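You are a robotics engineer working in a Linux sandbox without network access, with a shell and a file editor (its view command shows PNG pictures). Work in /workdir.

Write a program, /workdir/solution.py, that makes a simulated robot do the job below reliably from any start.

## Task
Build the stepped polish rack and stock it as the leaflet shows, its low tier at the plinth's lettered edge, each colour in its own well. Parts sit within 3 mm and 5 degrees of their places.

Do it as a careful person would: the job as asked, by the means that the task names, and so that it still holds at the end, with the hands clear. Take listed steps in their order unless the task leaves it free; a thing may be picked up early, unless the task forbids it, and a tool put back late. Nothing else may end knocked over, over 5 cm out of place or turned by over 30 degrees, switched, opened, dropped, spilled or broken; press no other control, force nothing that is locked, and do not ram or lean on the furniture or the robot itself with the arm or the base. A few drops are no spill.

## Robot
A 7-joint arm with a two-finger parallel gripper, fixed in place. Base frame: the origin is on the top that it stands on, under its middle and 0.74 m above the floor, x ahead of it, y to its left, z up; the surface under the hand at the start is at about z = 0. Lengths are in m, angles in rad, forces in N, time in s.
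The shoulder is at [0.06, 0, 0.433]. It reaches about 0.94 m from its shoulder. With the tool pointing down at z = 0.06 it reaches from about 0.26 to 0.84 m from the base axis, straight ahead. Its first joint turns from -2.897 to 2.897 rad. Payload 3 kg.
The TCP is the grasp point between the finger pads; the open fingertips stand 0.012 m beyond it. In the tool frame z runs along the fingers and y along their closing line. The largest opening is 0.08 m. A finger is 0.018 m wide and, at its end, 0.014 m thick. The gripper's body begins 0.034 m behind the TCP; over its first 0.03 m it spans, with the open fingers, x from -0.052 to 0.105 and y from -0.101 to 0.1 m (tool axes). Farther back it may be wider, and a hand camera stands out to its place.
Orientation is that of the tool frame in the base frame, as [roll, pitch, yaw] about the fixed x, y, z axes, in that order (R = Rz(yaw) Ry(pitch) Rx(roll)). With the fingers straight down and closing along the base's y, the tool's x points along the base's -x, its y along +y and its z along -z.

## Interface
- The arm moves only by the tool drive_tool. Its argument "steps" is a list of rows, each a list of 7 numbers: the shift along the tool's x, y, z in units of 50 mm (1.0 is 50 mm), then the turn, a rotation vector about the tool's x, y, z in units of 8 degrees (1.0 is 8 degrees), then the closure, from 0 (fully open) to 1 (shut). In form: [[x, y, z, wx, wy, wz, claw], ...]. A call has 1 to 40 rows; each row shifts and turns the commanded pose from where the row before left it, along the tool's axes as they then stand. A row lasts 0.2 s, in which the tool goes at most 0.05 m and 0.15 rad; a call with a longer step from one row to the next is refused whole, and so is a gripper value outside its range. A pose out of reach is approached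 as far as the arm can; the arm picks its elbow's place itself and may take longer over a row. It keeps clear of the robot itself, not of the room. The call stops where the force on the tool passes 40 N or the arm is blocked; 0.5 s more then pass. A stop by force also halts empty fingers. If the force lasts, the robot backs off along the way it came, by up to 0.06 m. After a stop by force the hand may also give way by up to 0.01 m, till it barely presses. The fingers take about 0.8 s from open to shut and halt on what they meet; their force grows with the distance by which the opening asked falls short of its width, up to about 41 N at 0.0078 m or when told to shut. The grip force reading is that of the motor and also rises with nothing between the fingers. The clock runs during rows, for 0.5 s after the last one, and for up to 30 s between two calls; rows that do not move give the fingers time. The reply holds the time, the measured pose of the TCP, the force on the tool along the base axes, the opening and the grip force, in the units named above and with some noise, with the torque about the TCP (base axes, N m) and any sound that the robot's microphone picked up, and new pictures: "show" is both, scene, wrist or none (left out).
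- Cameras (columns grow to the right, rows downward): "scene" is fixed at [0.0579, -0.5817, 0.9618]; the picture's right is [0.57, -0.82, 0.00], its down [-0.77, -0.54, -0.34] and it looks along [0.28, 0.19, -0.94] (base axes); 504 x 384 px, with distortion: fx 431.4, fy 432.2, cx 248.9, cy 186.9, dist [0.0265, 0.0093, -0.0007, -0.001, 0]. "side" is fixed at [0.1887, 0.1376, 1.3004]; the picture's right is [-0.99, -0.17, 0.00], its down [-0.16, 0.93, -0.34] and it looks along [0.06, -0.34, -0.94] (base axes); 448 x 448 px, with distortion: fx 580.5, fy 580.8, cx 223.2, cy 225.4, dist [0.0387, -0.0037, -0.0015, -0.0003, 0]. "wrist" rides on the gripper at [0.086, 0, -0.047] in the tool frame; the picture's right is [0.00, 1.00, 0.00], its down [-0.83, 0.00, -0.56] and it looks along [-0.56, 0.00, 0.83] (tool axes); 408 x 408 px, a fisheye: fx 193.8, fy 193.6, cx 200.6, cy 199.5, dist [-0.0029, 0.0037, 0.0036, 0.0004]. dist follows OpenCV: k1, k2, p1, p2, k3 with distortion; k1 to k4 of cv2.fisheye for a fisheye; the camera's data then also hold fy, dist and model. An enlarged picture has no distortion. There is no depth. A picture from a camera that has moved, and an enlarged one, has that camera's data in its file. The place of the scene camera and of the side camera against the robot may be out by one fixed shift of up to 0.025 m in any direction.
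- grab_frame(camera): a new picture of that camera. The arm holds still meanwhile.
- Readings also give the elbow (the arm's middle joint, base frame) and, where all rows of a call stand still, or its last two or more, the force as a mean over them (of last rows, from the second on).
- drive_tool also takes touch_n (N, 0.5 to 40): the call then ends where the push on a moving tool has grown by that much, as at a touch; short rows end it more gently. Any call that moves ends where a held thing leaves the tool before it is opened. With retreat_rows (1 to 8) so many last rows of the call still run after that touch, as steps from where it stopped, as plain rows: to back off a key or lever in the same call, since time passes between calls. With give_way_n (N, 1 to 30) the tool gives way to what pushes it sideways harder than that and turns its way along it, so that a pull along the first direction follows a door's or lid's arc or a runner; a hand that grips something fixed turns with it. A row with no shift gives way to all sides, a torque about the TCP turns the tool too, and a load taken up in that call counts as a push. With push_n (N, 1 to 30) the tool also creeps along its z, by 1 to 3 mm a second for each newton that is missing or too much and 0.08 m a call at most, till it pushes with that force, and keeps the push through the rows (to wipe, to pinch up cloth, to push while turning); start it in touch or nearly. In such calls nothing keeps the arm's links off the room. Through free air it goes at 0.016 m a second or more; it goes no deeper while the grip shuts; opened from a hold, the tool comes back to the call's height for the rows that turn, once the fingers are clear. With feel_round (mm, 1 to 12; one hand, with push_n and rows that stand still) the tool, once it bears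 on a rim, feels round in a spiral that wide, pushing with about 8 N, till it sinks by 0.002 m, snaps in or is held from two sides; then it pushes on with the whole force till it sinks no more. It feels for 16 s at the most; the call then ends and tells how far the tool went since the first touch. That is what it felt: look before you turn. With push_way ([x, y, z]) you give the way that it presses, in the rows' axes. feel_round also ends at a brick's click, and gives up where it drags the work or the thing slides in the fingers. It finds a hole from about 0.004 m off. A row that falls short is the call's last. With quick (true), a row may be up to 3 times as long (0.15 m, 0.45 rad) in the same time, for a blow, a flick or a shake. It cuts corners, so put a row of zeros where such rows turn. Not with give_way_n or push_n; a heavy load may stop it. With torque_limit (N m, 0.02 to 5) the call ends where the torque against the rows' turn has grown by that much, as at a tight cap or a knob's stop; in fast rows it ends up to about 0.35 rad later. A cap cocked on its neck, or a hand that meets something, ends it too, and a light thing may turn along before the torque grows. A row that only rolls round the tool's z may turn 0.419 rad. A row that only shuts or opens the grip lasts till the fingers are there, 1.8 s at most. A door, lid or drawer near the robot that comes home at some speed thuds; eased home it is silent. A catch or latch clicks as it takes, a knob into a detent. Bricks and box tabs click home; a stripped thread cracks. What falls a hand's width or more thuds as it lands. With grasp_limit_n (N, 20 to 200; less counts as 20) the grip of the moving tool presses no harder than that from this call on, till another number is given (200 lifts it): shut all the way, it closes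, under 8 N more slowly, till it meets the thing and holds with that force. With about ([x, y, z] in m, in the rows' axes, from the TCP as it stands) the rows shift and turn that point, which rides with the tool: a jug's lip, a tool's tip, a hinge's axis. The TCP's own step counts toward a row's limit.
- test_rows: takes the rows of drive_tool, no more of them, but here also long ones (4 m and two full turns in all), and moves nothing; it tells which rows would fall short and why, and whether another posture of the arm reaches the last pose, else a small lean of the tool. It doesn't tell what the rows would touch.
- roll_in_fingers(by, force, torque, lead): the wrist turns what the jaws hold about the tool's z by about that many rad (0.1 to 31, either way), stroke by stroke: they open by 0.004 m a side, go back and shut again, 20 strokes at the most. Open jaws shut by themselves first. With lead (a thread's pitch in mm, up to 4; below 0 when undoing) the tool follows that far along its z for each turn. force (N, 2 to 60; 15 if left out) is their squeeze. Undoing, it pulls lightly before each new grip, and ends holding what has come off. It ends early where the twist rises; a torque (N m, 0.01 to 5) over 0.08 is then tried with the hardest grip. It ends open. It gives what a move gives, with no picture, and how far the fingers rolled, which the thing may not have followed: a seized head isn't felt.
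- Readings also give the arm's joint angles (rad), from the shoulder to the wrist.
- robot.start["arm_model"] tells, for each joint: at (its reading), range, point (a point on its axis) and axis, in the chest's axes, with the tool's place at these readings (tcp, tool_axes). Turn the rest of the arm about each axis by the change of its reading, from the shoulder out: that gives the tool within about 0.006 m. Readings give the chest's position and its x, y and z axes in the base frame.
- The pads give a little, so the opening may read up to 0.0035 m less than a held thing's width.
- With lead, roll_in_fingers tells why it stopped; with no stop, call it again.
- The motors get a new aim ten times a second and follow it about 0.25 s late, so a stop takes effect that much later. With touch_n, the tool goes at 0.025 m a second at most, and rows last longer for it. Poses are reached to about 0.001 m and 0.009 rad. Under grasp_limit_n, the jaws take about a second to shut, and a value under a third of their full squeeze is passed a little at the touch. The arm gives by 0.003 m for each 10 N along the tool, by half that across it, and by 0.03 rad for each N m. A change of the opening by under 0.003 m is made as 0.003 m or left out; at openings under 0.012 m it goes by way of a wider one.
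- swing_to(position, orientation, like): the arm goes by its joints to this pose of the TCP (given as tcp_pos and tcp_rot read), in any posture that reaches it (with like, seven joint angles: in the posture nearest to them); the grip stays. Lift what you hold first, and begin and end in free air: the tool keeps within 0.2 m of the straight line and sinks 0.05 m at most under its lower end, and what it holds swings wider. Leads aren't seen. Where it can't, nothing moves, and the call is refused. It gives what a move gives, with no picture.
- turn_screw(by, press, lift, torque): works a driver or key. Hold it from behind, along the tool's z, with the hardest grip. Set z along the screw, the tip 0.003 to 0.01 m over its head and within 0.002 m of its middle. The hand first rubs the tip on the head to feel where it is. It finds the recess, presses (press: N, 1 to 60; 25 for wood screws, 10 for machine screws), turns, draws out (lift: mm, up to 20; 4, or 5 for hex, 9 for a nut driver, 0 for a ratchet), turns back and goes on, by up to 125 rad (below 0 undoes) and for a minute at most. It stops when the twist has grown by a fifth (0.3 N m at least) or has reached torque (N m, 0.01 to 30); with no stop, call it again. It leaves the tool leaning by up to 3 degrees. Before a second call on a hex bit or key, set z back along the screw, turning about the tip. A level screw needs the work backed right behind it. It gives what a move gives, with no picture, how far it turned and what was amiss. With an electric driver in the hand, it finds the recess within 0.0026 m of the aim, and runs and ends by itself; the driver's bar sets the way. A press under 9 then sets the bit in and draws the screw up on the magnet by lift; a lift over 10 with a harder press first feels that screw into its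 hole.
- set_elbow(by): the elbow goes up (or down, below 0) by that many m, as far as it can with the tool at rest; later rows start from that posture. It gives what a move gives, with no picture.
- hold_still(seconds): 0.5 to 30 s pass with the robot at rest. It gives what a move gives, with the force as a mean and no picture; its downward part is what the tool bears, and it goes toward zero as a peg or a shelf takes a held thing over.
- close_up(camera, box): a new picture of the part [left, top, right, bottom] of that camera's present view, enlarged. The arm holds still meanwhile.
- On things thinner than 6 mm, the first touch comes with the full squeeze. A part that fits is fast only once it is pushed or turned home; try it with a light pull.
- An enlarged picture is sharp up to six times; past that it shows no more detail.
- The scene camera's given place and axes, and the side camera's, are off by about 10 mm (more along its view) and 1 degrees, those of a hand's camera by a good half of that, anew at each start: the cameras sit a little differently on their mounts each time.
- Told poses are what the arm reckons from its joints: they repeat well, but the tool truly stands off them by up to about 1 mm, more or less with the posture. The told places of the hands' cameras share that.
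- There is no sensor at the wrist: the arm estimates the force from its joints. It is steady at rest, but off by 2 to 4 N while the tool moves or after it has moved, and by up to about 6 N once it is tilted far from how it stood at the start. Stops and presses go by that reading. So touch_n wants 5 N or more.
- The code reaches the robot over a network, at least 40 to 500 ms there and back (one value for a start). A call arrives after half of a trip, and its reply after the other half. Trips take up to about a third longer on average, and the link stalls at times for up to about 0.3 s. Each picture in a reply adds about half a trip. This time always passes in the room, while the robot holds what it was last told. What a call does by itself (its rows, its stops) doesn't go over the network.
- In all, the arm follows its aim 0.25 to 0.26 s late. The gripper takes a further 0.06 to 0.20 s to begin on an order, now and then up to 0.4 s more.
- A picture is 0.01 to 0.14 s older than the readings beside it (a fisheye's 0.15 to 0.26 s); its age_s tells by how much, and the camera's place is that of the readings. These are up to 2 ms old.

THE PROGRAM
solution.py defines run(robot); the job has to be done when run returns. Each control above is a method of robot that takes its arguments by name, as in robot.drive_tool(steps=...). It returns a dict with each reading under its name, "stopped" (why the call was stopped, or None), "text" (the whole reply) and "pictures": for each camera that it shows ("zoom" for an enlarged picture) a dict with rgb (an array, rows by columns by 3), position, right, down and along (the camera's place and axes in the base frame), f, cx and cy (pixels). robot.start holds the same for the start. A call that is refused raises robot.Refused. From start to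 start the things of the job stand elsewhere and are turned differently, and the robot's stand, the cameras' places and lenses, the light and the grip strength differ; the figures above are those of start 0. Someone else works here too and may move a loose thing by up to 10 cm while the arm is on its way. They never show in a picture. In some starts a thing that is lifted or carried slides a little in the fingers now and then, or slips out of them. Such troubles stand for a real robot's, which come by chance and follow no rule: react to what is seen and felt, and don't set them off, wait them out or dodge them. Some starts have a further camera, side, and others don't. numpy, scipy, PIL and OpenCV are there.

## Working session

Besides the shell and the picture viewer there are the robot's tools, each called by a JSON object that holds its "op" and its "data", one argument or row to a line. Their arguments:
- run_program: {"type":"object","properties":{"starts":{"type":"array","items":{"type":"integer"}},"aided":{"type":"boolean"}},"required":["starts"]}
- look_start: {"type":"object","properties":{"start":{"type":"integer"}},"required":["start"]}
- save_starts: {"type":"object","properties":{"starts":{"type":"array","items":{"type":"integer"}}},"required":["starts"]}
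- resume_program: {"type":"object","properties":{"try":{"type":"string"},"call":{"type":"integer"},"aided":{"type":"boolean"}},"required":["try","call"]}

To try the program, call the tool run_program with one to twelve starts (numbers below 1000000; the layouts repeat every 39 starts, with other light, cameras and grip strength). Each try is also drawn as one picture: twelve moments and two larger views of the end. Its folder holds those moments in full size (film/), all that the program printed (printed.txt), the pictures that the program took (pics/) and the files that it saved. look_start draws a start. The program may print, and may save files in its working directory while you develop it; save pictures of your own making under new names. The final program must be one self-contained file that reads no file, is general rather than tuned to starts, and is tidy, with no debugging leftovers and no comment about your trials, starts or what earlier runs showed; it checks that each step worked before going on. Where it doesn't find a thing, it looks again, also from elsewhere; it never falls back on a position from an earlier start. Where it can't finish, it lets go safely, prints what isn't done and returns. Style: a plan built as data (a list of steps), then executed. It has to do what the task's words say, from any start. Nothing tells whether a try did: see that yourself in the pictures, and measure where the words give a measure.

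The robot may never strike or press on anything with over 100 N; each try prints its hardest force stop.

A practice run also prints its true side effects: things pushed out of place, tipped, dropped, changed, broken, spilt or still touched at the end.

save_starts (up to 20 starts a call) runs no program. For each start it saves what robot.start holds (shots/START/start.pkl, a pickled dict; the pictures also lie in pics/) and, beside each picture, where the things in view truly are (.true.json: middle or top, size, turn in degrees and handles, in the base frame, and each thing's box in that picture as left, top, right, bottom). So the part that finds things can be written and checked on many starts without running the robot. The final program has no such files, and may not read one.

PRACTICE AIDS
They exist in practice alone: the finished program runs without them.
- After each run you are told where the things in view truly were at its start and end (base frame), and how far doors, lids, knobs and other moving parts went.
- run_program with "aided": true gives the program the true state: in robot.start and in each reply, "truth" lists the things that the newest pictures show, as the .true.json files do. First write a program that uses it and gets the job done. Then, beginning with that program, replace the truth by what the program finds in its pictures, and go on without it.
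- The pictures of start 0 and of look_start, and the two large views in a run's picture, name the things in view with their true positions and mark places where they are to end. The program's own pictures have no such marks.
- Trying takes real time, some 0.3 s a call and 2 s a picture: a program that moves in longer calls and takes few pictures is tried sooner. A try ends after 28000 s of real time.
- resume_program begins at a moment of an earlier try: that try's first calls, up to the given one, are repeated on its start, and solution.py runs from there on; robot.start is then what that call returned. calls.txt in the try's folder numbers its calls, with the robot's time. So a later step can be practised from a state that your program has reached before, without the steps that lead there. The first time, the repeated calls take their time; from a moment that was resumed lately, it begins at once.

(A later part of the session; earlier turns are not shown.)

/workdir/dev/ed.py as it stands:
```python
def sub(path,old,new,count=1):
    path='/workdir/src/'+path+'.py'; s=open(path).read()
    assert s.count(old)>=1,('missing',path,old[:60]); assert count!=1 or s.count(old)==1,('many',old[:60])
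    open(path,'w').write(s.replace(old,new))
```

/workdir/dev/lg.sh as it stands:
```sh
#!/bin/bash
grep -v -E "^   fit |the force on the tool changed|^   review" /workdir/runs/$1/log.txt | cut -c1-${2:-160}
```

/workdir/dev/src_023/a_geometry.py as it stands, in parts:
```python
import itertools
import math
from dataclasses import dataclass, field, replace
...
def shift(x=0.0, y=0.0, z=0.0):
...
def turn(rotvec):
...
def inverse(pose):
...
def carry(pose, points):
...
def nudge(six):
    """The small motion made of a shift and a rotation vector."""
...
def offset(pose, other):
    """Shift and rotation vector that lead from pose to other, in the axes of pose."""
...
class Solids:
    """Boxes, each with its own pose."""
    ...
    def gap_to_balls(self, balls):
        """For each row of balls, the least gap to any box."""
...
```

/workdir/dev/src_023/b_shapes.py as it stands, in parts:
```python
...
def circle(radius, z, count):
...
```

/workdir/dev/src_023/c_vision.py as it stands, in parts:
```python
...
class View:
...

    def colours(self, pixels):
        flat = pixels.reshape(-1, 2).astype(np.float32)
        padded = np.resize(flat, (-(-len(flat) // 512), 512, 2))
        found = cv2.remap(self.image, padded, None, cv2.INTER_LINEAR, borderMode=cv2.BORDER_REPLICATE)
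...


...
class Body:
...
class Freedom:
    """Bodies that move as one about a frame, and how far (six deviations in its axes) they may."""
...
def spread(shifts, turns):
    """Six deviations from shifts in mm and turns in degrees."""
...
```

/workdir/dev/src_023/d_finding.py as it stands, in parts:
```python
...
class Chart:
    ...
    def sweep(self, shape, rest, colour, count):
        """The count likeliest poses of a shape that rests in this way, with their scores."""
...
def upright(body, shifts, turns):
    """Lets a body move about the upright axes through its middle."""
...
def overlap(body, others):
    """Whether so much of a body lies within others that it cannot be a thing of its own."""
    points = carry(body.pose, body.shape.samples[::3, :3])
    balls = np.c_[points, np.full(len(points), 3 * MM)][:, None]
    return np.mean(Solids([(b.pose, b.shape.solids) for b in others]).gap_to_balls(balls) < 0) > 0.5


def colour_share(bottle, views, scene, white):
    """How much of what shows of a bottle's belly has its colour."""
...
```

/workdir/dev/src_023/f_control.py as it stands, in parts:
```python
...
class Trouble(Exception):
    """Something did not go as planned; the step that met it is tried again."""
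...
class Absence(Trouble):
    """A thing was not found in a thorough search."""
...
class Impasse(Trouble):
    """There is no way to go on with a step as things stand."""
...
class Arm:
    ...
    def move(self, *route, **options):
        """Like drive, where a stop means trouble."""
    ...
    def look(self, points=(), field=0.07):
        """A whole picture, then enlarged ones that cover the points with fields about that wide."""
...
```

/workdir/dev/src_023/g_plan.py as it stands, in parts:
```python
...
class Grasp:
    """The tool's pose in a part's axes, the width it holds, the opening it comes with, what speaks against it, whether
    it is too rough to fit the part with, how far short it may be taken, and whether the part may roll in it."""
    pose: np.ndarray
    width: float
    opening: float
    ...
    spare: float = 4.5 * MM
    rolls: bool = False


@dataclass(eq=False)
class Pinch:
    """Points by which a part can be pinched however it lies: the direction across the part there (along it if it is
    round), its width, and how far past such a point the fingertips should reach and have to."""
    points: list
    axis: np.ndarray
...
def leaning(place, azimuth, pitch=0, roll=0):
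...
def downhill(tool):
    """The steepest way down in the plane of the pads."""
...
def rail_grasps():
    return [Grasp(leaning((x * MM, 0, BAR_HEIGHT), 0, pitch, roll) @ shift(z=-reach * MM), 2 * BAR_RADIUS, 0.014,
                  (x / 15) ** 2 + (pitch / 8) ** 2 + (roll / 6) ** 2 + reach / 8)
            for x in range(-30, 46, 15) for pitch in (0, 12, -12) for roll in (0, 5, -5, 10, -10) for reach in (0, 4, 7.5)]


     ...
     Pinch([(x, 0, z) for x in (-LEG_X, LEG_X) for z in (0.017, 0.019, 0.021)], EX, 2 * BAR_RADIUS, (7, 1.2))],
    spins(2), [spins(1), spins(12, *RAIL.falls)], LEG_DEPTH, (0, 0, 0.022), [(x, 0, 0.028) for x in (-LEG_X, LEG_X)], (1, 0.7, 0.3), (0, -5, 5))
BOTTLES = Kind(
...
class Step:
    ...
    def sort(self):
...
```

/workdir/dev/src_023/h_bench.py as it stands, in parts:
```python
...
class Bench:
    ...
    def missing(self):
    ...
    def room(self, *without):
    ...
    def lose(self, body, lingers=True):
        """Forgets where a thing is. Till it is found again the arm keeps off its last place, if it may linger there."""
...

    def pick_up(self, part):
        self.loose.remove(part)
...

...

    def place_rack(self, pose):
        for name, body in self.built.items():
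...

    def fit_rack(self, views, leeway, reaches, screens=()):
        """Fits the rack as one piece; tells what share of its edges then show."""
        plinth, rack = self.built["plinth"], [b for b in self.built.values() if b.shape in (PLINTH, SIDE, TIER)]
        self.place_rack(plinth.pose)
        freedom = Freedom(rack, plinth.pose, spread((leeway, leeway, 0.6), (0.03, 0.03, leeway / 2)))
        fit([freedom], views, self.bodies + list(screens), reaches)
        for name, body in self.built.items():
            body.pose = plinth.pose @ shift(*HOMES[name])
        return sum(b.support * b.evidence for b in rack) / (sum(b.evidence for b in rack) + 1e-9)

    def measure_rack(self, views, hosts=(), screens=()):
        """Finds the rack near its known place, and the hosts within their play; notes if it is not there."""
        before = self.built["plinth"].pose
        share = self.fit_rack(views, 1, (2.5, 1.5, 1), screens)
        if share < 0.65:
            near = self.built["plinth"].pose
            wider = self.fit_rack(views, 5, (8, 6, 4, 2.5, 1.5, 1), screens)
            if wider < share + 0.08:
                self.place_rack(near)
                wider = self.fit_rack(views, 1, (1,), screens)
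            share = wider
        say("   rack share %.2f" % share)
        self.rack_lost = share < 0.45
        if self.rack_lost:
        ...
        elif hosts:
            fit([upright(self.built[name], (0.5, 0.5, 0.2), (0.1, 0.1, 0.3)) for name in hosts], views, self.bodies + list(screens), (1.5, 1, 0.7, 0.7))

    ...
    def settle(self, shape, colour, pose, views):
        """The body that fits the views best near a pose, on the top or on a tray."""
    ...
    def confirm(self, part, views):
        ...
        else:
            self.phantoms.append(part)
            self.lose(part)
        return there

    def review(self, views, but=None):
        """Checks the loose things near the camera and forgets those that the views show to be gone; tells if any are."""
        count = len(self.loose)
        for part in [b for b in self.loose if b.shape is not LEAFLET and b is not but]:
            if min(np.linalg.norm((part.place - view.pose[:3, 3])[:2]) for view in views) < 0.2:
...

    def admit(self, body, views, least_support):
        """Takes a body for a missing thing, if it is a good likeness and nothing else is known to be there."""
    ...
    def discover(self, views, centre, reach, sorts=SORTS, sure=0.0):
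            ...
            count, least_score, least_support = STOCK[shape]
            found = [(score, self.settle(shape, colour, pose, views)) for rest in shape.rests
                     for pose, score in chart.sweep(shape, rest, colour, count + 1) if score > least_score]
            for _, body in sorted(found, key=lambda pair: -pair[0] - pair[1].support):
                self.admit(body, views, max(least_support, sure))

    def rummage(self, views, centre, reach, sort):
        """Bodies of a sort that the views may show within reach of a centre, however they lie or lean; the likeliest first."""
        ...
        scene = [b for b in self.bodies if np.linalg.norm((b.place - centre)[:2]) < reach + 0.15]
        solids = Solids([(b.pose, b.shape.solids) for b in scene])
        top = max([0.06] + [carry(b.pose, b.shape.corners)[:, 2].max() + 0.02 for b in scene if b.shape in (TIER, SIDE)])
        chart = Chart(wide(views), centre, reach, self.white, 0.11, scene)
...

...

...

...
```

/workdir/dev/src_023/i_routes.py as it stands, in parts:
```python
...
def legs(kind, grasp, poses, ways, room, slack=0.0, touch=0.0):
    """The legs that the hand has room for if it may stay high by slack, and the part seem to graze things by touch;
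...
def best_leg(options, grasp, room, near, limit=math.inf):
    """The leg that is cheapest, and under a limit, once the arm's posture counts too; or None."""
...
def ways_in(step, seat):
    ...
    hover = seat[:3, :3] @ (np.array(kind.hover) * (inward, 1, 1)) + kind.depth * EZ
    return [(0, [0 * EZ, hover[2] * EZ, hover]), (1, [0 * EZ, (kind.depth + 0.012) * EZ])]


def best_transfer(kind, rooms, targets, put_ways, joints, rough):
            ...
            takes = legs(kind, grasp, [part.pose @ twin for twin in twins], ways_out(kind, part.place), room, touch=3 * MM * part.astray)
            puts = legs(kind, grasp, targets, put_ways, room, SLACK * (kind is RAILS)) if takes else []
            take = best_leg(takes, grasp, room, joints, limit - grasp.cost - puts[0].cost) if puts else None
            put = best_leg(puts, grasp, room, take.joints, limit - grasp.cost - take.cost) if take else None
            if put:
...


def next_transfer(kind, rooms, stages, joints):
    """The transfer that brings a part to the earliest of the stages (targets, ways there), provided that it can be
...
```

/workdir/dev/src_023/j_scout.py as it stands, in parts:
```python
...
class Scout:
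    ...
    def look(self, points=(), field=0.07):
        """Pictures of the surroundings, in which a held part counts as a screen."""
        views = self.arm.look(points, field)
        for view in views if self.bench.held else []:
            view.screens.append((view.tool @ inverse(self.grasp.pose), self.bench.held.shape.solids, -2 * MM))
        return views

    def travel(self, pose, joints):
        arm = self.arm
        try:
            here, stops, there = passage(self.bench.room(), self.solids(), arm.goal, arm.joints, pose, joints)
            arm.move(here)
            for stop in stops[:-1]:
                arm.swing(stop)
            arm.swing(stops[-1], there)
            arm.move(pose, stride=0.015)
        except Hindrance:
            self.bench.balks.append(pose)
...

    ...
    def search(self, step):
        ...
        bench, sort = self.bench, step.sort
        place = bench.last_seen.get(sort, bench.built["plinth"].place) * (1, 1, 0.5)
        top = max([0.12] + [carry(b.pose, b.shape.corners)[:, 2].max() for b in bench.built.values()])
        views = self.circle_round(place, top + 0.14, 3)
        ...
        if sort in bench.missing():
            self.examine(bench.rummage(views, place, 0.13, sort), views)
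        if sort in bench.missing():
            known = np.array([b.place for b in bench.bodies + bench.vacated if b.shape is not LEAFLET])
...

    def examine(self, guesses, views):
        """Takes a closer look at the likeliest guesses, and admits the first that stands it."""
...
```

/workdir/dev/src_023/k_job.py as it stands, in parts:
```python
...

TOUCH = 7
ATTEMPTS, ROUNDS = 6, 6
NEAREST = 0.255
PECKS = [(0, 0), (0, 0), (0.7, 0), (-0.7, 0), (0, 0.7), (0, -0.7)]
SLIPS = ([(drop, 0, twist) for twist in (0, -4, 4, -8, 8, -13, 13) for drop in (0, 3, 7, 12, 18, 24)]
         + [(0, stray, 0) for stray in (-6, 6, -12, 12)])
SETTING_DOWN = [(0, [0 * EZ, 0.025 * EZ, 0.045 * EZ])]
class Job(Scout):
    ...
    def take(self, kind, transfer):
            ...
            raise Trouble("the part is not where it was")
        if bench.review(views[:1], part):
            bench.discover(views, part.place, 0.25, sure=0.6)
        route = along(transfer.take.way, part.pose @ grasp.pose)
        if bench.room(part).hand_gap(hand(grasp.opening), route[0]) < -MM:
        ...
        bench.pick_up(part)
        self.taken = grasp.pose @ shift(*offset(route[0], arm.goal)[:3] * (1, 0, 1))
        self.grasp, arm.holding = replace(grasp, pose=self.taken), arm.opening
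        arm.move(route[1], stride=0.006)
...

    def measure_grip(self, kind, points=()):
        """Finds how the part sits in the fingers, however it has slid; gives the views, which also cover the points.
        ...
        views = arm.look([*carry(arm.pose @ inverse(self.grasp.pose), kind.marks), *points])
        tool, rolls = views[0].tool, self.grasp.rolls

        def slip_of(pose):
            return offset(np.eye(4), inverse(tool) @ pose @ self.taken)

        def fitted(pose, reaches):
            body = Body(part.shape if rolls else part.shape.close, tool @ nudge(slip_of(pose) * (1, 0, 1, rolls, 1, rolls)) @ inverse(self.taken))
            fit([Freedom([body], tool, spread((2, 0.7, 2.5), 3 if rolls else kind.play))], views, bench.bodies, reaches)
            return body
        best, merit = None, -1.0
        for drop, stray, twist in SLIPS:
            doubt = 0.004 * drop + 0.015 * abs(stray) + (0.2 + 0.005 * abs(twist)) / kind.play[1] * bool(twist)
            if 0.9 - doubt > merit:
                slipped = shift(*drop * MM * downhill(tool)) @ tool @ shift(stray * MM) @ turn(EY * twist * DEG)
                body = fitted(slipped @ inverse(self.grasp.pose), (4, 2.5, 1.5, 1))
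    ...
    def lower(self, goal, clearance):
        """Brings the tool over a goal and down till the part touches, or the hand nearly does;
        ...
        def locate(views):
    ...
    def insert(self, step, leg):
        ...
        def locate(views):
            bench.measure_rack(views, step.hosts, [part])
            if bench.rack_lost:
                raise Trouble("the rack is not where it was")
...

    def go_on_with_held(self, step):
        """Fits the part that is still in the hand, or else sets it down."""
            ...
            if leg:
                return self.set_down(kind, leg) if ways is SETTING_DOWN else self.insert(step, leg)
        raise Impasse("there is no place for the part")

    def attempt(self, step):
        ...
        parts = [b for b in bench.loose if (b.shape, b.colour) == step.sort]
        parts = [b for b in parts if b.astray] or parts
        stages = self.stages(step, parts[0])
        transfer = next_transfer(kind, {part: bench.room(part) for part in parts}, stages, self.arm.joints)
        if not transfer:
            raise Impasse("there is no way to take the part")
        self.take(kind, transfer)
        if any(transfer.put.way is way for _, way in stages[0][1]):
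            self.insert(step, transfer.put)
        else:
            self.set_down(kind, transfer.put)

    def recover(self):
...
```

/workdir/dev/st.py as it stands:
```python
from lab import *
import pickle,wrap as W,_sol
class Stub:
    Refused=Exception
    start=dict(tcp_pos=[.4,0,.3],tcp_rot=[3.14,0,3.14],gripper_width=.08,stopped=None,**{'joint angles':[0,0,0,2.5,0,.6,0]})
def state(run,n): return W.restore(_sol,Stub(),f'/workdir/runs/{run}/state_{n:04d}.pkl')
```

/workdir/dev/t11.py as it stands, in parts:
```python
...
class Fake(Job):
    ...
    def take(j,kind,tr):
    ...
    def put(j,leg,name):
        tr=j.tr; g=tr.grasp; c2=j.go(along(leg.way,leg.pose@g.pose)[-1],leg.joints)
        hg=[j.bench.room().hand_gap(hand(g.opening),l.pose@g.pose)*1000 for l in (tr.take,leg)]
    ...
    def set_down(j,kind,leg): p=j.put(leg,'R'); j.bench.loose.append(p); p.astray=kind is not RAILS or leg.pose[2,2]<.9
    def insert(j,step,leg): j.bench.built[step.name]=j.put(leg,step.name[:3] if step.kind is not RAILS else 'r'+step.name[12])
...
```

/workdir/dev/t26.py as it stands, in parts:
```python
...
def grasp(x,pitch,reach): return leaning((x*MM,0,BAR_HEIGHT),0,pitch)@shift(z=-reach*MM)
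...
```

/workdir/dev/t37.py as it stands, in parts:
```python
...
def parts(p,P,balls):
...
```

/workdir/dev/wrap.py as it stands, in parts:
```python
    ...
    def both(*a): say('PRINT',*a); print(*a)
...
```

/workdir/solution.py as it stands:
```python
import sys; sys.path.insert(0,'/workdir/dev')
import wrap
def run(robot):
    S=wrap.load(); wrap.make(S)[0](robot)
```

View /workdir/view/a.png

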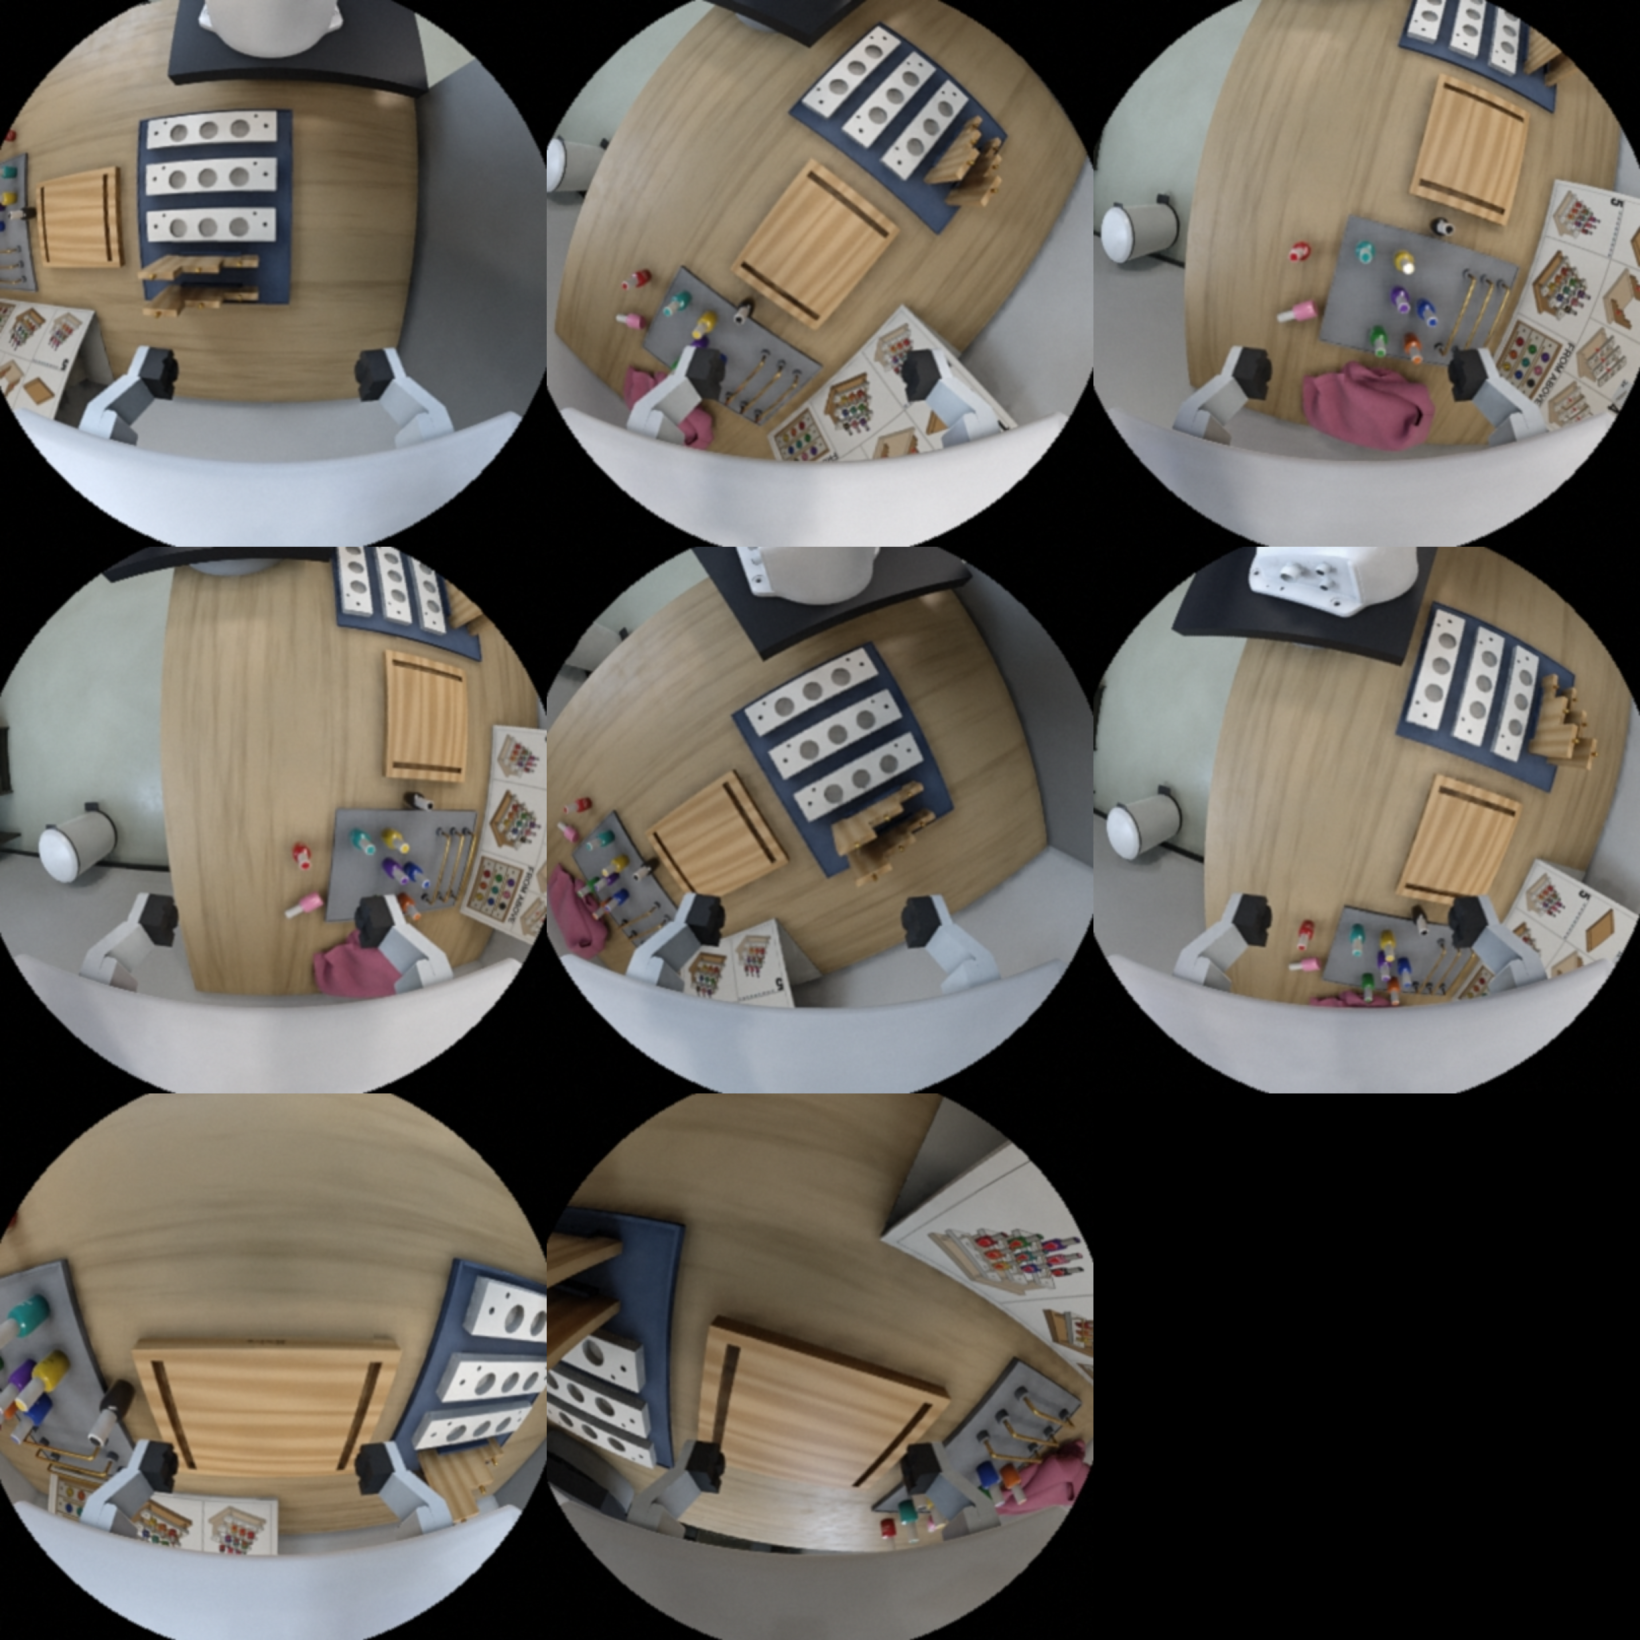

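```bash
cd /workdir && dev/lg.sh 023_start66 200 | grep -B8 -A22 "not where it was" | head -60; grep -h "lowered" runs/023*/log.txt runs/020_start{3,9,21}/log.txt | awk '{printf "%s ",$3}'; echo; python3 dev/res.py 2>&1 | tail -3; cat dev/res.py
```

```text
   rack share 0.73
   #145 off goal by 1.0 mm 0.005 rad [0.44 0.63 0.68] [-0.18  0.32 -0.06  2.79  1.2   0.24  0.1 ]
   lowered: short 1.1 [0.6, -0.4, 0.2]
   rack share 0.73
   seated? middle tier [-0.96  0.08  0.34 -1.44 -0.91  3.09] 0.90 358
STEP top tier #152 t=279
  take #152 t=279 tier  [187.   144.19  16.34] w 67 tool z [ 0.   -0.42 -0.91] at [-0.    9.07 20.5 ] cost 1.0 0.8 [ 0.4   0.35  0.35  2.96  0.74  0.25 -3.17]
   confirm [-7.68  0.99 -2.02] 0.18 
PRINT top tier: the part is not where it was
STEP top tier #160 t=290
STEP top tier #170 t=308
  take #170 t=308 tier  [261.01 136.58  15.65] w 47 tool z [ 0.  0. -1.] at [ 0.  0. 13.] cost 1.7 0.6 [ 0.95  0.49 -0.07  2.69  2.31  0.04  0.08]
   confirm [-0.73  1.21 -0.02] 0.99 
   took w 46.9 F 21.0
   #185 swing_to REFUSED it found no way there; nothing moved from [0.794, 0.187, -0.058, 2.632, 1.656, -0.192, 0.356] to [0.258, 0.046, -0.542, 2.92, 0.133, 0.184, 1.137]
   grip slid [ 0.25 -0.   -0.2  -7.01 -4.44 -3.3 ] w 46.9 sup 0.95
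   rack share 0.87
   lowered: short -0.2 [-0.2, 0.9, -0.2]
   rack share 0.75
   seated? top tier [ 1.27  0.07 -0.08 -2.04 -0.04  2.52] 0.90 358
STEP rail of the low tier #200 t=346
  take #200 t=346 rail  [ 417.04 -379.48   26.86] w 5 tool z [ 0.    0.09 -1.  ] at [ 0.   -0.65 41.97] cost 0.4 1.6 [-0.73  0.57 -0.07  2.23 -0.07  0.4   0.83]
   confirm [-1.15  2.54 -0.22] 0.91 
   took w 4.1 F 20.8
   grip slid [  2.43  -0.01  -0.26 -24.44   2.37  -0.13] w 4.1 sup 0.89
   rack share 0.73
   lowered: short 0.8 [0.2, -0.7, 0.6]
   rack share 0.67
   seated? rail of the low tier [  0.03  -0.21  -0.83 -14.73  -6.85  -5.28] 0.74 236
STEP rail of the middle tier #233 t=385
  take #233 t=385 rail  [ 381.9  -378.91   26.9 ] w 5 tool z [ 0.    0.09 -1.  ] at [ 0.   -0.35 38.48] cost 0.5 1.5 [-0.92  0.54  0.04  2.31 -0.25  0.36  0.92]
-0.3 0.1 -0.2 5.0 9.8 0.0 -0.4 0.7 0.9 0.0 -0.2 -0.0 -0.1 18.2 10.1 -0.1 1.1 -0.2 0.8 -1.0 -1.9 -0.1 -0.2 1.2 -0.1 0.0 -1.2 -0.9 -0.8 0.2 0.2 0.3 1.5 0.3 4.3 -0.3 0.2 -0.3 -0.4 -0.3 0.6 0.8 1.0 -0.1 -1.5 0.1 0.0 -0.4 0.1 0.1 0.1 0.4 0.8 0.9 0.4 -0.8 -1.4 11.0 10.9 12.6 13.0 10.9 -2.6 2.1 1.8 1.8 1.2 1.7 0.2 1.0 0.6 0.5 0.5 0.3 0.1 -0.2 0.4 5.2 -2.0 10.5 12.1 11.5 12.0 -3.7 -5.9 -5.0 13.2 13.2 12.9 13.2 13.0 13.1 -5.5 -0.8 9.9 -0.3 10.3 -0.3 0.7 0.5 0.5 0.3 -0.8 -0.6 -0.1 0.7 0.1 -0.1 -1.3 -1.6 -1.5 -0.3 0.6 0.3 9.3 -0.1 6.0 0.2 -0.0 -0.3 -0.1 -1.2 -1.6 -1.3 0.9 0.7 1.5 0.4 -0.3 -0.6 -0.2 -0.4 -2.2 -0.7 1.0 10.9 0.1 0.5 0.4 11.8 0.7 1.1 -0.8 -2.2 -0.1 0.3 -0.0 0.4 -0.3 0.4 0.4 -0.4 -0.6 
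    run,n=sys.argv[1],int(sys.argv[2]); k=int(sys.argv[3]) if len(sys.argv)>3 else 99
          ~~~~~~~~^^^
IndexError: list index out of range
"""writes a solution.py that goes on from a saved state: res.py RUN N [number of steps]"""
import sys
run,n=sys.argv[1],int(sys.argv[2]); k=int(sys.argv[3]) if len(sys.argv)>3 else 99
open('/workdir/solution.py','w').write(f'''import sys; sys.path.insert(0,'/workdir/dev')
import wrap
def run(robot):
    S=wrap.load()
    def go(r):
        job=wrap.restore(S,r,'/workdir/runs/{run}/state_{n:04d}.pkl')
        for step in [s for s in S.PLAN if s.name not in job.bench.built][:{k}]: job.perform(step)
    wrap.make(S,go)[0](robot)
''')
```

```bash
cd /workdir && cat > /tmp/e1.py <<'EOF'
import sys; sys.path.insert(0,'/workdir/dev')
from ed import sub
sub('a_geometry','import itertools\n','import copy\nimport itertools\n')
sub('c_vision','''    def colours(self, pixels):''','''    def screened(self, pose, shape):
        """The same view without what lies behind or just beside a part at a pose."""
        view = copy.copy(self)
        view.screens = self.screens + [(pose, shape.solids, -1.5 * MM)]
        return view

    def colours(self, pixels):''')
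sub('j_scout','''        views = self.arm.look(points, field)
        for view in views if self.bench.held else []:
            view.screens.append((view.tool @ inverse(self.grasp.pose), self.bench.held.shape.solids, -2 * MM))
        return views
''','''        held = self.bench.held
        return [view.screened(view.tool @ inverse(self.grasp.pose), held.shape) if held else view for view in self.arm.look(points, field)]
''')
sub('h_bench','''    def fit_rack(self, views, leeway, reaches, screens=()):
        """Fits the rack as one piece; tells what share of its edges then show."""''','''    def fit_rack(self, views, leeway, reaches):
        """Fits the rack as one piece; tells what share of its edges then show, or one half if too few should."""''')
sub('h_bench','''(0.03, 0.03, leeway / 2)))
        fit([freedom], views, self.bodies + list(screens), reaches)''','''(0.03, 0.03, leeway / 3)))
        fit([freedom], views, self.bodies, reaches)''')
sub('h_bench','''        return sum(b.support * b.evidence for b in rack) / (sum(b.evidence for b in rack) + 1e-9)

    def measure_rack(self, views, hosts=(), screens=()):
        """Finds the rack near its known place, and the hosts within their play; notes if it is not there."""
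        before = self.built["plinth"].pose
        share = self.fit_rack(views, 1, (2.5, 1.5, 1), screens)
        if share < 0.65:
            near = self.built["plinth"].pose
            wider = self.fit_rack(views, 5, (8, 6, 4, 2.5, 1.5, 1), screens)
            if wider < share + 0.08:
                self.place_rack(near)
                wider = self.fit_rack(views, 1, (1,), screens)
            share = wider
        say("   rack share %.2f" % share)
''','''        return (10 + sum(b.support * b.evidence for b in rack)) / (20 + sum(b.evidence for b in rack))

    def measure_rack(self, views, hosts=(), part=None):
        """Finds the rack near its known place, past a part in front of it, and the hosts within their play;
        notes if it is not there."""
        views = [view.screened(part.pose, part.shape) if part else view for view in views]
        before = self.built["plinth"].pose
        share = self.fit_rack(views, 1, (2.5, 1.5, 1))
        if share < 0.65:
            near = self.built["plinth"].pose
            wider = self.fit_rack(views, 5, (8, 6, 4, 2.5, 1.5, 1))
            if wider > max(share + 0.1, 0.55):
                share = wider
            else:
                self.place_rack(near)
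        say("   rack share %.2f of %.0f" % (share, sum(b.evidence for b in self.built.values() if b.shape in (PLINTH, SIDE, TIER))))
''')
sub('h_bench','views, self.bodies + list(screens), (1.5, 1, 0.7, 0.7))','views, self.bodies, (1.5, 1, 0.7, 0.7))')
sub('h_bench','''            found = [(score, self.settle(shape, colour, pose, views)) for rest in shape.rests
                     for pose, score in chart.sweep(shape, rest, colour, count + 1) if score > least_score]
            for _, body in sorted(found, key=lambda pair: -pair[0] - pair[1].support):
                self.admit(body, views, max(least_support, sure))''','''            found = [(score, self.settle(shape, colour, pose, views)) for rest in shape.rests
                     for pose, score in chart.sweep(shape, rest, colour, count + 1) if score > 0.75 * least_score]
            for score, body in sorted(found, key=lambda pair: -pair[0] - pair[1].support):
                self.admit(body, views, max(least_support + max(0, least_score - score), sure))''')
sub('h_bench','''        solids = Solids([(b.pose, b.shape.solids) for b in scene])
''','''        solids = Solids([(b.pose, b.shape.screens) for b in scene])
''')
sub('d_finding','''    return np.mean(Solids([(b.pose, b.shape.solids) for b in others]).gap_to_balls(balls) < 0) > 0.5
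''','''    fellows = [b for b in others if b.shape is body.shape]
    return any(np.mean(Solids([(b.pose, b.shape.solids) for b in group]).gap_to_balls(balls) < 0) > share
               for group, share in ((others, 0.5), (fellows, 0.35)))
''')
# rails settle in line with the pads
sub('g_plan','''    it is too rough to fit the part with, how far short it may be taken, and whether the part may roll in it."""''',
'''    it is too rough to fit the part with, how far short it may be taken, whether the part may roll in it, and the
    pose that it settles into once the part is lifted, if that is another."""''')
sub('g_plan','''    rolls: bool = False

''','''    rolls: bool = False
    settles: np.ndarray = None

    @property
    def settled(self):
        return self if self.settles is None else replace(self, pose=self.settles, settles=None)

''')
sub('g_plan','''    return [Grasp(leaning((x * MM, 0, BAR_HEIGHT), 0, pitch, roll) @ shift(z=-reach * MM), 2 * BAR_RADIUS, 0.014,
                  (x / 15) ** 2 + (pitch / 8) ** 2 + (roll / 6) ** 2 + reach / 8)
''','''    """A rail that is taken aslant turns nearly into line with the pads."""
    def pose(x, pitch, roll, reach):
        return leaning((x * MM, 0, BAR_HEIGHT), 0, pitch, roll) @ shift(z=-reach * MM)

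    return [Grasp(pose(x, pitch, roll, reach), 2 * BAR_RADIUS, 0.014, (x / 15) ** 2 + (pitch / 8) ** 2 + (roll / 5) ** 2 + reach / 8,
                  settles=pose(x, pitch, 2 * np.sign(roll), reach))
''')
sub('g_plan','LEG_DEPTH, (0, 0, 0.022), [(x, 0, 0.028) for x in (-LEG_X, LEG_X)], (1, 0.7, 0.3), (0, -5, 5))','LEG_DEPTH, (0, 0.01, 0.022), [(x, 0, 0.028) for x in (-LEG_X, LEG_X)], (2.5, 0.7, 0.3), (0, -5, 5))')
sub('i_routes','''            puts = legs(kind, grasp, targets,''','''            puts = legs(kind, grasp.settled, targets,''')
sub('i_routes','put = best_leg(puts, grasp, room,','put = best_leg(puts, grasp.settled, room,')
sub('i_routes','''    return [(0, [0 * EZ, hover[2] * EZ, hover]), (1, [0 * EZ, (kind.depth + 0.012) * EZ])]''',
'''    return [(0, [0 * EZ, hover[2] * EZ, hover]), (1, [0 * EZ, hover[2] * EZ]), (2, [0 * EZ, (kind.depth + 0.012) * EZ])]''')
sub('k_job','''        self.taken = grasp.pose @ shift(*offset(route[0], arm.goal)[:3] * (1, 0, 1))
        self.grasp, arm.holding = replace(grasp, pose=self.taken), arm.opening''','''        self.taken = grasp.settled.pose @ shift(*offset(route[0], arm.goal)[:3] * (1, 0, 1))
        self.grasp, arm.holding = replace(grasp.settled, pose=self.taken), arm.opening''')
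sub('k_job','''SLIPS = ([(drop, 0, twist) for twist in (0, -4, 4, -8, 8, -13, 13) for drop in (0, 3, 7, 12, 18, 24)]
         + [(0, stray, 0) for stray in (-6, 6, -12, 12)])''','''SLIPS = ([(drop, 0, 0, twist) for twist in (0, -4, 4, -8, 8, -13, 13) for drop in (0, 3, 7, 12, 18, 24)]
         + [(0, stray, 0, 0) for stray in (-6, 6, -12, 12)] + [(0, 0, roll, 0) for roll in (-5, 5, -10, 10)])''')
sub('k_job','''        tool, rolls = views[0].tool, self.grasp.rolls
''','''        tool, rolls = views[0].tool, self.grasp.rolls
        play, loose = np.maximum(kind.play, 3 * rolls), (1, 0, 1, kind is RAILS, 1, rolls)
''')
sub('k_job','''nudge(slip_of(pose) * (1, 0, 1, rolls, 1, rolls)) @ inverse(self.taken))
            fit([Freedom([body], tool, spread((2, 0.7, 2.5), 3 if rolls else kind.play))]''','''nudge(slip_of(pose) * loose) @ inverse(self.taken))
            fit([Freedom([body], tool, spread((2, 0.7, 2.5), play))]''')
sub('k_job','''        for drop, stray, twist in SLIPS:
            doubt = 0.004 * drop + 0.015 * abs(stray) + (0.2 + 0.005 * abs(twist)) / kind.play[1] * bool(twist)
            if 0.9 - doubt > merit:
                slipped = shift(*drop * MM * downhill(tool)) @ tool @ shift(stray * MM) @ turn(EY * twist * DEG)''',
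'''        for drop, stray, *angles in SLIPS:
            doubt = 0.004 * drop + 0.015 * abs(stray) + sum((0.2 + 0.005 * abs(angle)) / ease for angle, ease in zip(angles, play) if angle)
            if 0.9 - doubt > merit:
                slipped = shift(*drop * MM * downhill(tool)) @ tool @ shift(stray * MM) @ turn(np.r_[angles, 0] * DEG)''')
sub('k_job','''        arm = self.arm
        for aside in PECKS:
            seat = locate(self.measure_grip(kind, mouths))
            if self.lower(seat @ shift(*np.array(aside) * MM) @ self.grasp.pose, kind.depth + 0.005) < kind.depth / 2:
                return arm.move(shift(z=0.7 * MM) @ arm.goal)
            arm.move(shift(z=0.006) @ arm.goal, stride=0.004)
        self.grasp.rough = True
        raise Trouble("the part does not go in")
''','''        arm, waiting = self.arm, self.arm.goal
        for aside in PECKS:
            seat = locate(self.measure_grip(kind, mouths))
            short = self.lower(seat @ shift(*np.array(aside) * MM) @ self.grasp.pose, kind.depth + 0.005)
            if self.is_in(kind, seat, short):
                return arm.move(shift(z=0.7 * MM) @ arm.goal)
            arm.move(shift(z=waiting[2, 3] - arm.goal[2, 3]) @ arm.goal, waiting, stride=0.008)
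        self.grasp.rough = True
        raise Trouble("the part does not go in")

    def is_in(self, kind, seat, short):
        """Whether the lowered part is in its holes. Unless it touched at just their depth, it may have turned in the
        fingers instead, and a look has to tell. Where the hand had to stop high, it may still fall a little."""
        touched = bool(self.arm.stopped)
        allowed = 3 * MM if touched else 0.6 * kind.depth
        if short > allowed or (touched and abs(short) < 1.5 * MM and not ALWAYS):
            return short < allowed
        self.measure_grip(kind)
        off = carry(self.bench.held.pose, kind.marks) - carry(seat, kind.marks)
        say("   is_in", touched, "%.1f" % (short * 1000), off[0] * 1000, off[-1] * 1000)
        return np.abs(off[:, :2]).max() < 3 * MM and -3 * MM < off[:, 2].min() and off[:, 2].max() < allowed
''')
sub('k_job','TOUCH = 7\n','TOUCH = 7\nALWAYS = True  # DEV\n')
sub('k_job','bench.measure_rack(views, step.hosts, [part])\n            if','bench.measure_rack(views, step.hosts, part)\n            if')
sub('k_job','bench.measure_rack(views, step.hosts, [part])','bench.measure_rack(views, step.hosts, part)')
sub('k_job','''        parts = [b for b in parts if b.astray] or parts
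        stages = self.stages(step, parts[0])
        transfer = next_transfer(kind, {part: bench.room(part) for part in parts}, stages, self.arm.joints)
        if not transfer:
            raise Impasse("there is no way to take the part")
        self.take(kind, transfer)
        if any(transfer.put.way is way for _, way in stages[0][1]):
            self.insert(step, transfer.put)
        else:
            self.set_down(kind, transfer.put)
''','''        for group in [[b] for b in parts if b.astray] + [[b for b in parts if not b.astray]]:
            rooms = {part: bench.room(part) for part in group}
            transfer = rooms and next_transfer(kind, rooms, self.stages(step, group[0]), self.arm.joints)
            if transfer:
                self.take(kind, transfer)
                return self.put(step, transfer.put)
        for part in parts:
            bench.lose(part)
        raise Impasse("there is no way to take the part")
''')
sub('k_job','''                return self.set_down(kind, leg) if ways is SETTING_DOWN else self.insert(step, leg)
''','''                return self.put(step, leg)
''')
sub('k_job','''    def go_on_with_held(self, step):''','''    def put(self, step, leg):
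        return self.set_down(step.kind, leg) if leg.way is SETTING_DOWN[0][1] else self.insert(step, leg)

    def go_on_with_held(self, step):''')
sub('j_scout','''        place = bench.last_seen.get(sort, bench.built["plinth"].place) * (1, 1, 0.5)
''','''        fellows = [b for b in bench.loose + bench.vacated if b.shape is sort[0]] or [bench.built["plinth"]]
        place = bench.last_seen.get(sort, np.mean([b.place for b in fellows], 0)) * (1, 1, 0.5)
''')
sub('j_scout','''            self.examine(bench.rummage(views, place, 0.13, sort), views)
''','''            guesses = bench.half_seated(step, views) + bench.rummage(views, place, 0.13, sort)
            self.examine(sorted(guesses, key=lambda body: -body.merit), views)
''')
sub('h_bench','''    def place_rack(self, pose):''','''    def half_seated(self, step, views):
        """Bodies that the views may show caught on their way into the seat, by one end or by both."""
        seat, kind = self.seat(step), step.kind
        length = max(point[0] for _, _, point in step.mates) or max(point[1] for _, _, point in step.mates) or 0.03
        slopes = [0 * EZ] + [sign * axis * kind.depth / 2 / length for sign in (1, -1) for axis in (EX, EY)]
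        bodies = [Body(kind.shape, seat @ shift(z=kind.depth / (2 if slope.any() else 1)) @ turn(slope), step.colour, astray=True) for slope in slopes]
        for body in bodies:
            fit([upright(body, 3, 4)], views, self.bodies, (5, 4, 2.5, 1.5, 1))
        return bodies

    def place_rack(self, pose):''')
sub('k_job','''        if bench.review(views[:1], part):
''','''        bench.review(views[:1], part)
        if bench.missing():
''')
sub('h_bench','''and forgets those that the views show to be gone; tells if any are."""
        count = len(self.loose)
''','''and forgets those that the views show to be gone."""
''')
sub('h_bench','''                    self.lose(part)
        return len(self.loose) < count
''','''                    self.lose(part)
''')
EOF
python3 /tmp/e1.py && cat dev/t45.py && grep -n "j.grasp=replace" dev/t11.py
```

```text
"""t45.py RUN STATE [nviews] : rummage offline with the views of the search that began at a state"""
from show import *
import st,_sol,time
def case(run,n,k=3):
    job=st.state(run,n); B=job.bench
    F=[f for f in fits(run) if f['views'][-1][0]>n and len([v for v in f['views'] if v[0]>n])>=k and f['who'] in('rummage','refitted','fit_rack','seated')][0]
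    V=restore(run,F); sort=[s for s in B.missing()][0]
    return B,V,sort,B.last_seen[sort]*(1,1,.5)
if __name__=='__main__':
    ims=[]
    for a in sys.argv[1:]:
        run,n=a.split(':'); B,V,sort,place=case(run,int(n))
        t=time.time(); G=B.rummage(V,place,.13,sort); print(a,sort[0].name,sort[1],[v.n for v in V],place*1000,'%.0fs'%(time.time()-t),len(G))
        for g in G[:5]: print('   ',g.place*1000,g.pose[2,:3],'%.2f %.0f'%(g.support,g.evidence),g.rank,'%.2f'%g.score)
        ims+=[draw(v,G[:1],B.bodies+G[:1]) for v in V[:3]]
    mont(ims,'/workdir/view/a.png',3,.67)
29:        j.bench.pick_up(tr.part); j.grasp=replace(tr.grasp); j.arm.opening=tr.grasp.width
```

```bash
cd /workdir && cat > /tmp/e1.py <<'EOF'
import sys; sys.path.insert(0,'/workdir/dev')
from ed import sub
sub('h_bench','''        length = max(point[0] for _, _, point in step.mates) or max(point[1] for _, _, point in step.mates) or 0.03
        slopes = [0 * EZ] + [sign * axis * kind.depth / 2 / length for sign in (1, -1) for axis in (EX, EY)]
        bodies = [Body(kind.shape, seat @ shift(z=kind.depth / (2 if slope.any() else 1)) @ turn(slope), step.colour, astray=True) for slope in slopes]
''','''        slopes = circle(kind.depth / 2 / kind.shape.corners[:, :2].max(), 0, 4)
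        catches = [shift(z=kind.depth)] + [shift(z=kind.depth / 2) @ turn(slope) for slope in slopes]
        bodies = [Body(kind.shape, seat @ catch, step.colour, astray=True) for catch in catches]
''')
sub('d_finding','''    points = carry(body.pose, body.shape.samples[::3, :3])
    balls = np.c_[points, np.full(len(points), 3 * MM)][:, None]
    fellows = [b for b in others if b.shape is body.shape]
    return any(np.mean(Solids([(b.pose, b.shape.solids) for b in group]).gap_to_balls(balls) < 0) > share
               for group, share in ((others, 0.5), (fellows, 0.35)))
''','''    points = carry(body.pose, body.shape.samples[::3, :3])
    balls = np.c_[points, np.zeros(len(points))][:, None]
    fellows = [b for b in others if b.shape is body.shape]
    return any(np.mean(Solids([(b.pose, b.shape.solids) for b in group]).gap_to_balls(balls) < near) > share
               for group, near, share in ((others, 3 * MM, 0.5), (fellows, MM, 0.3)))
''')
sub('k_job','''        for part in parts:
            bench.lose(part)
        raise Impasse("there is no way to take the part")
''','''        for part in parts:
            if part.astray:
                bench.doubt(part)
                raise Absence("there is no way to take the part as it seems to lie")
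        raise Impasse("there is no way to take the part")
''')
sub('h_bench','''            self.phantoms.append(part)
            self.lose(part)
''','''            self.doubt(part)
''')
sub('h_bench','''    def pick_up(self, part):''','''    def doubt(self, body):
        """Forgets a thing that may have been an illusion; the same is not believed a third time."""
        self.phantoms.append(body)
        self.lose(body)

    def pick_up(self, part):''')
EOF
python3 /tmp/e1.py; sed -i 's/j.grasp=replace(tr.grasp);/j.grasp=replace(tr.grasp.settled);/; s/tr=j.tr; g=tr.grasp;/tr=j.tr; g=j.grasp;/' dev/t11.py
sed -i "s/t=time.time(); G=B.rummage(V,place,.13,sort);/t=time.time(); step=[s for s in PLAN if s.name not in B.built and s.sort==sort][0]; G=sorted(B.half_seated(step,V)+B.rummage(V,place,.13,sort),key=lambda b:-b.merit);/; s/,g.rank,'%.2f'%g.score)/,getattr(g,'rank',-1))/; s/return B,V,sort,B.last_seen\[sort\]/return B,V,sort,B.last_seen.get(sort,B.built['plinth'].place)/" dev/t45.py
cd dev; export OMP_NUM_THREADS=1; rm -f ../view/a.png; python3 t45.py 023_start102:148 023_start84:298 023_start51:208
```

```text
023_start102:148 tier  [151, 154, 157] [351.36 -16.46  45.35] 62s 128
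    [351.64 -16.7   90.  ] [-0.06  0.01  1.  ] 0.69 1064 62
    [351.64 -16.71  90.02] [-0.06  0.01  1.  ] 0.69 1064 77
    [351.64 -16.69  90.01] [-0.06  0.01  1.  ] 0.69 1064 -1
    [351.64 -16.71  90.03] [-0.06  0.01  1.  ] 0.69 1064 4
    [351.64 -16.71  90.03] [-0.06  0.01  1.  ] 0.69 1064 5
023_start84:298 rail  [301, 304, 307] [378.84 -10.1   65.03] 18s 33
    [344.39   3.98 105.88] [-0.07  0.92  0.39] 0.38 495 5
    [346.58   4.09 110.15] [-0.1   0.99  0.1 ] 0.37 505 5
    [312.69  -0.63 105.35] [-0.11  0.97  0.21] 0.35 543 3
    [346.79   0.54 114.6 ] [-0.09  0.99 -0.13] 0.35 488 5
    [346.85   0.41 114.27] [-0.09  0.99 -0.11] 0.35 498 5
023_start51:208 rail  [211, 214, 217] [ 334.21 -359.75    4.72] 17s 105
    [ 362.58 -358.01   75.37] [-0.   -0.09  1.  ] 0.66 228 3
    [ 369.01 -356.13   77.6 ] [ 0.   -0.5   0.87] 0.62 249 3
    [ 365.77 -361.08   76.08] [-0.   -0.29  0.96] 0.61 220 3
    [ 373.96 -389.65  100.85] [0.01 0.88 0.47] 0.59 211 23
    [ 376.1  -359.28   96.98] [-0.01 -0.93 -0.35] 0.57 254 3
```

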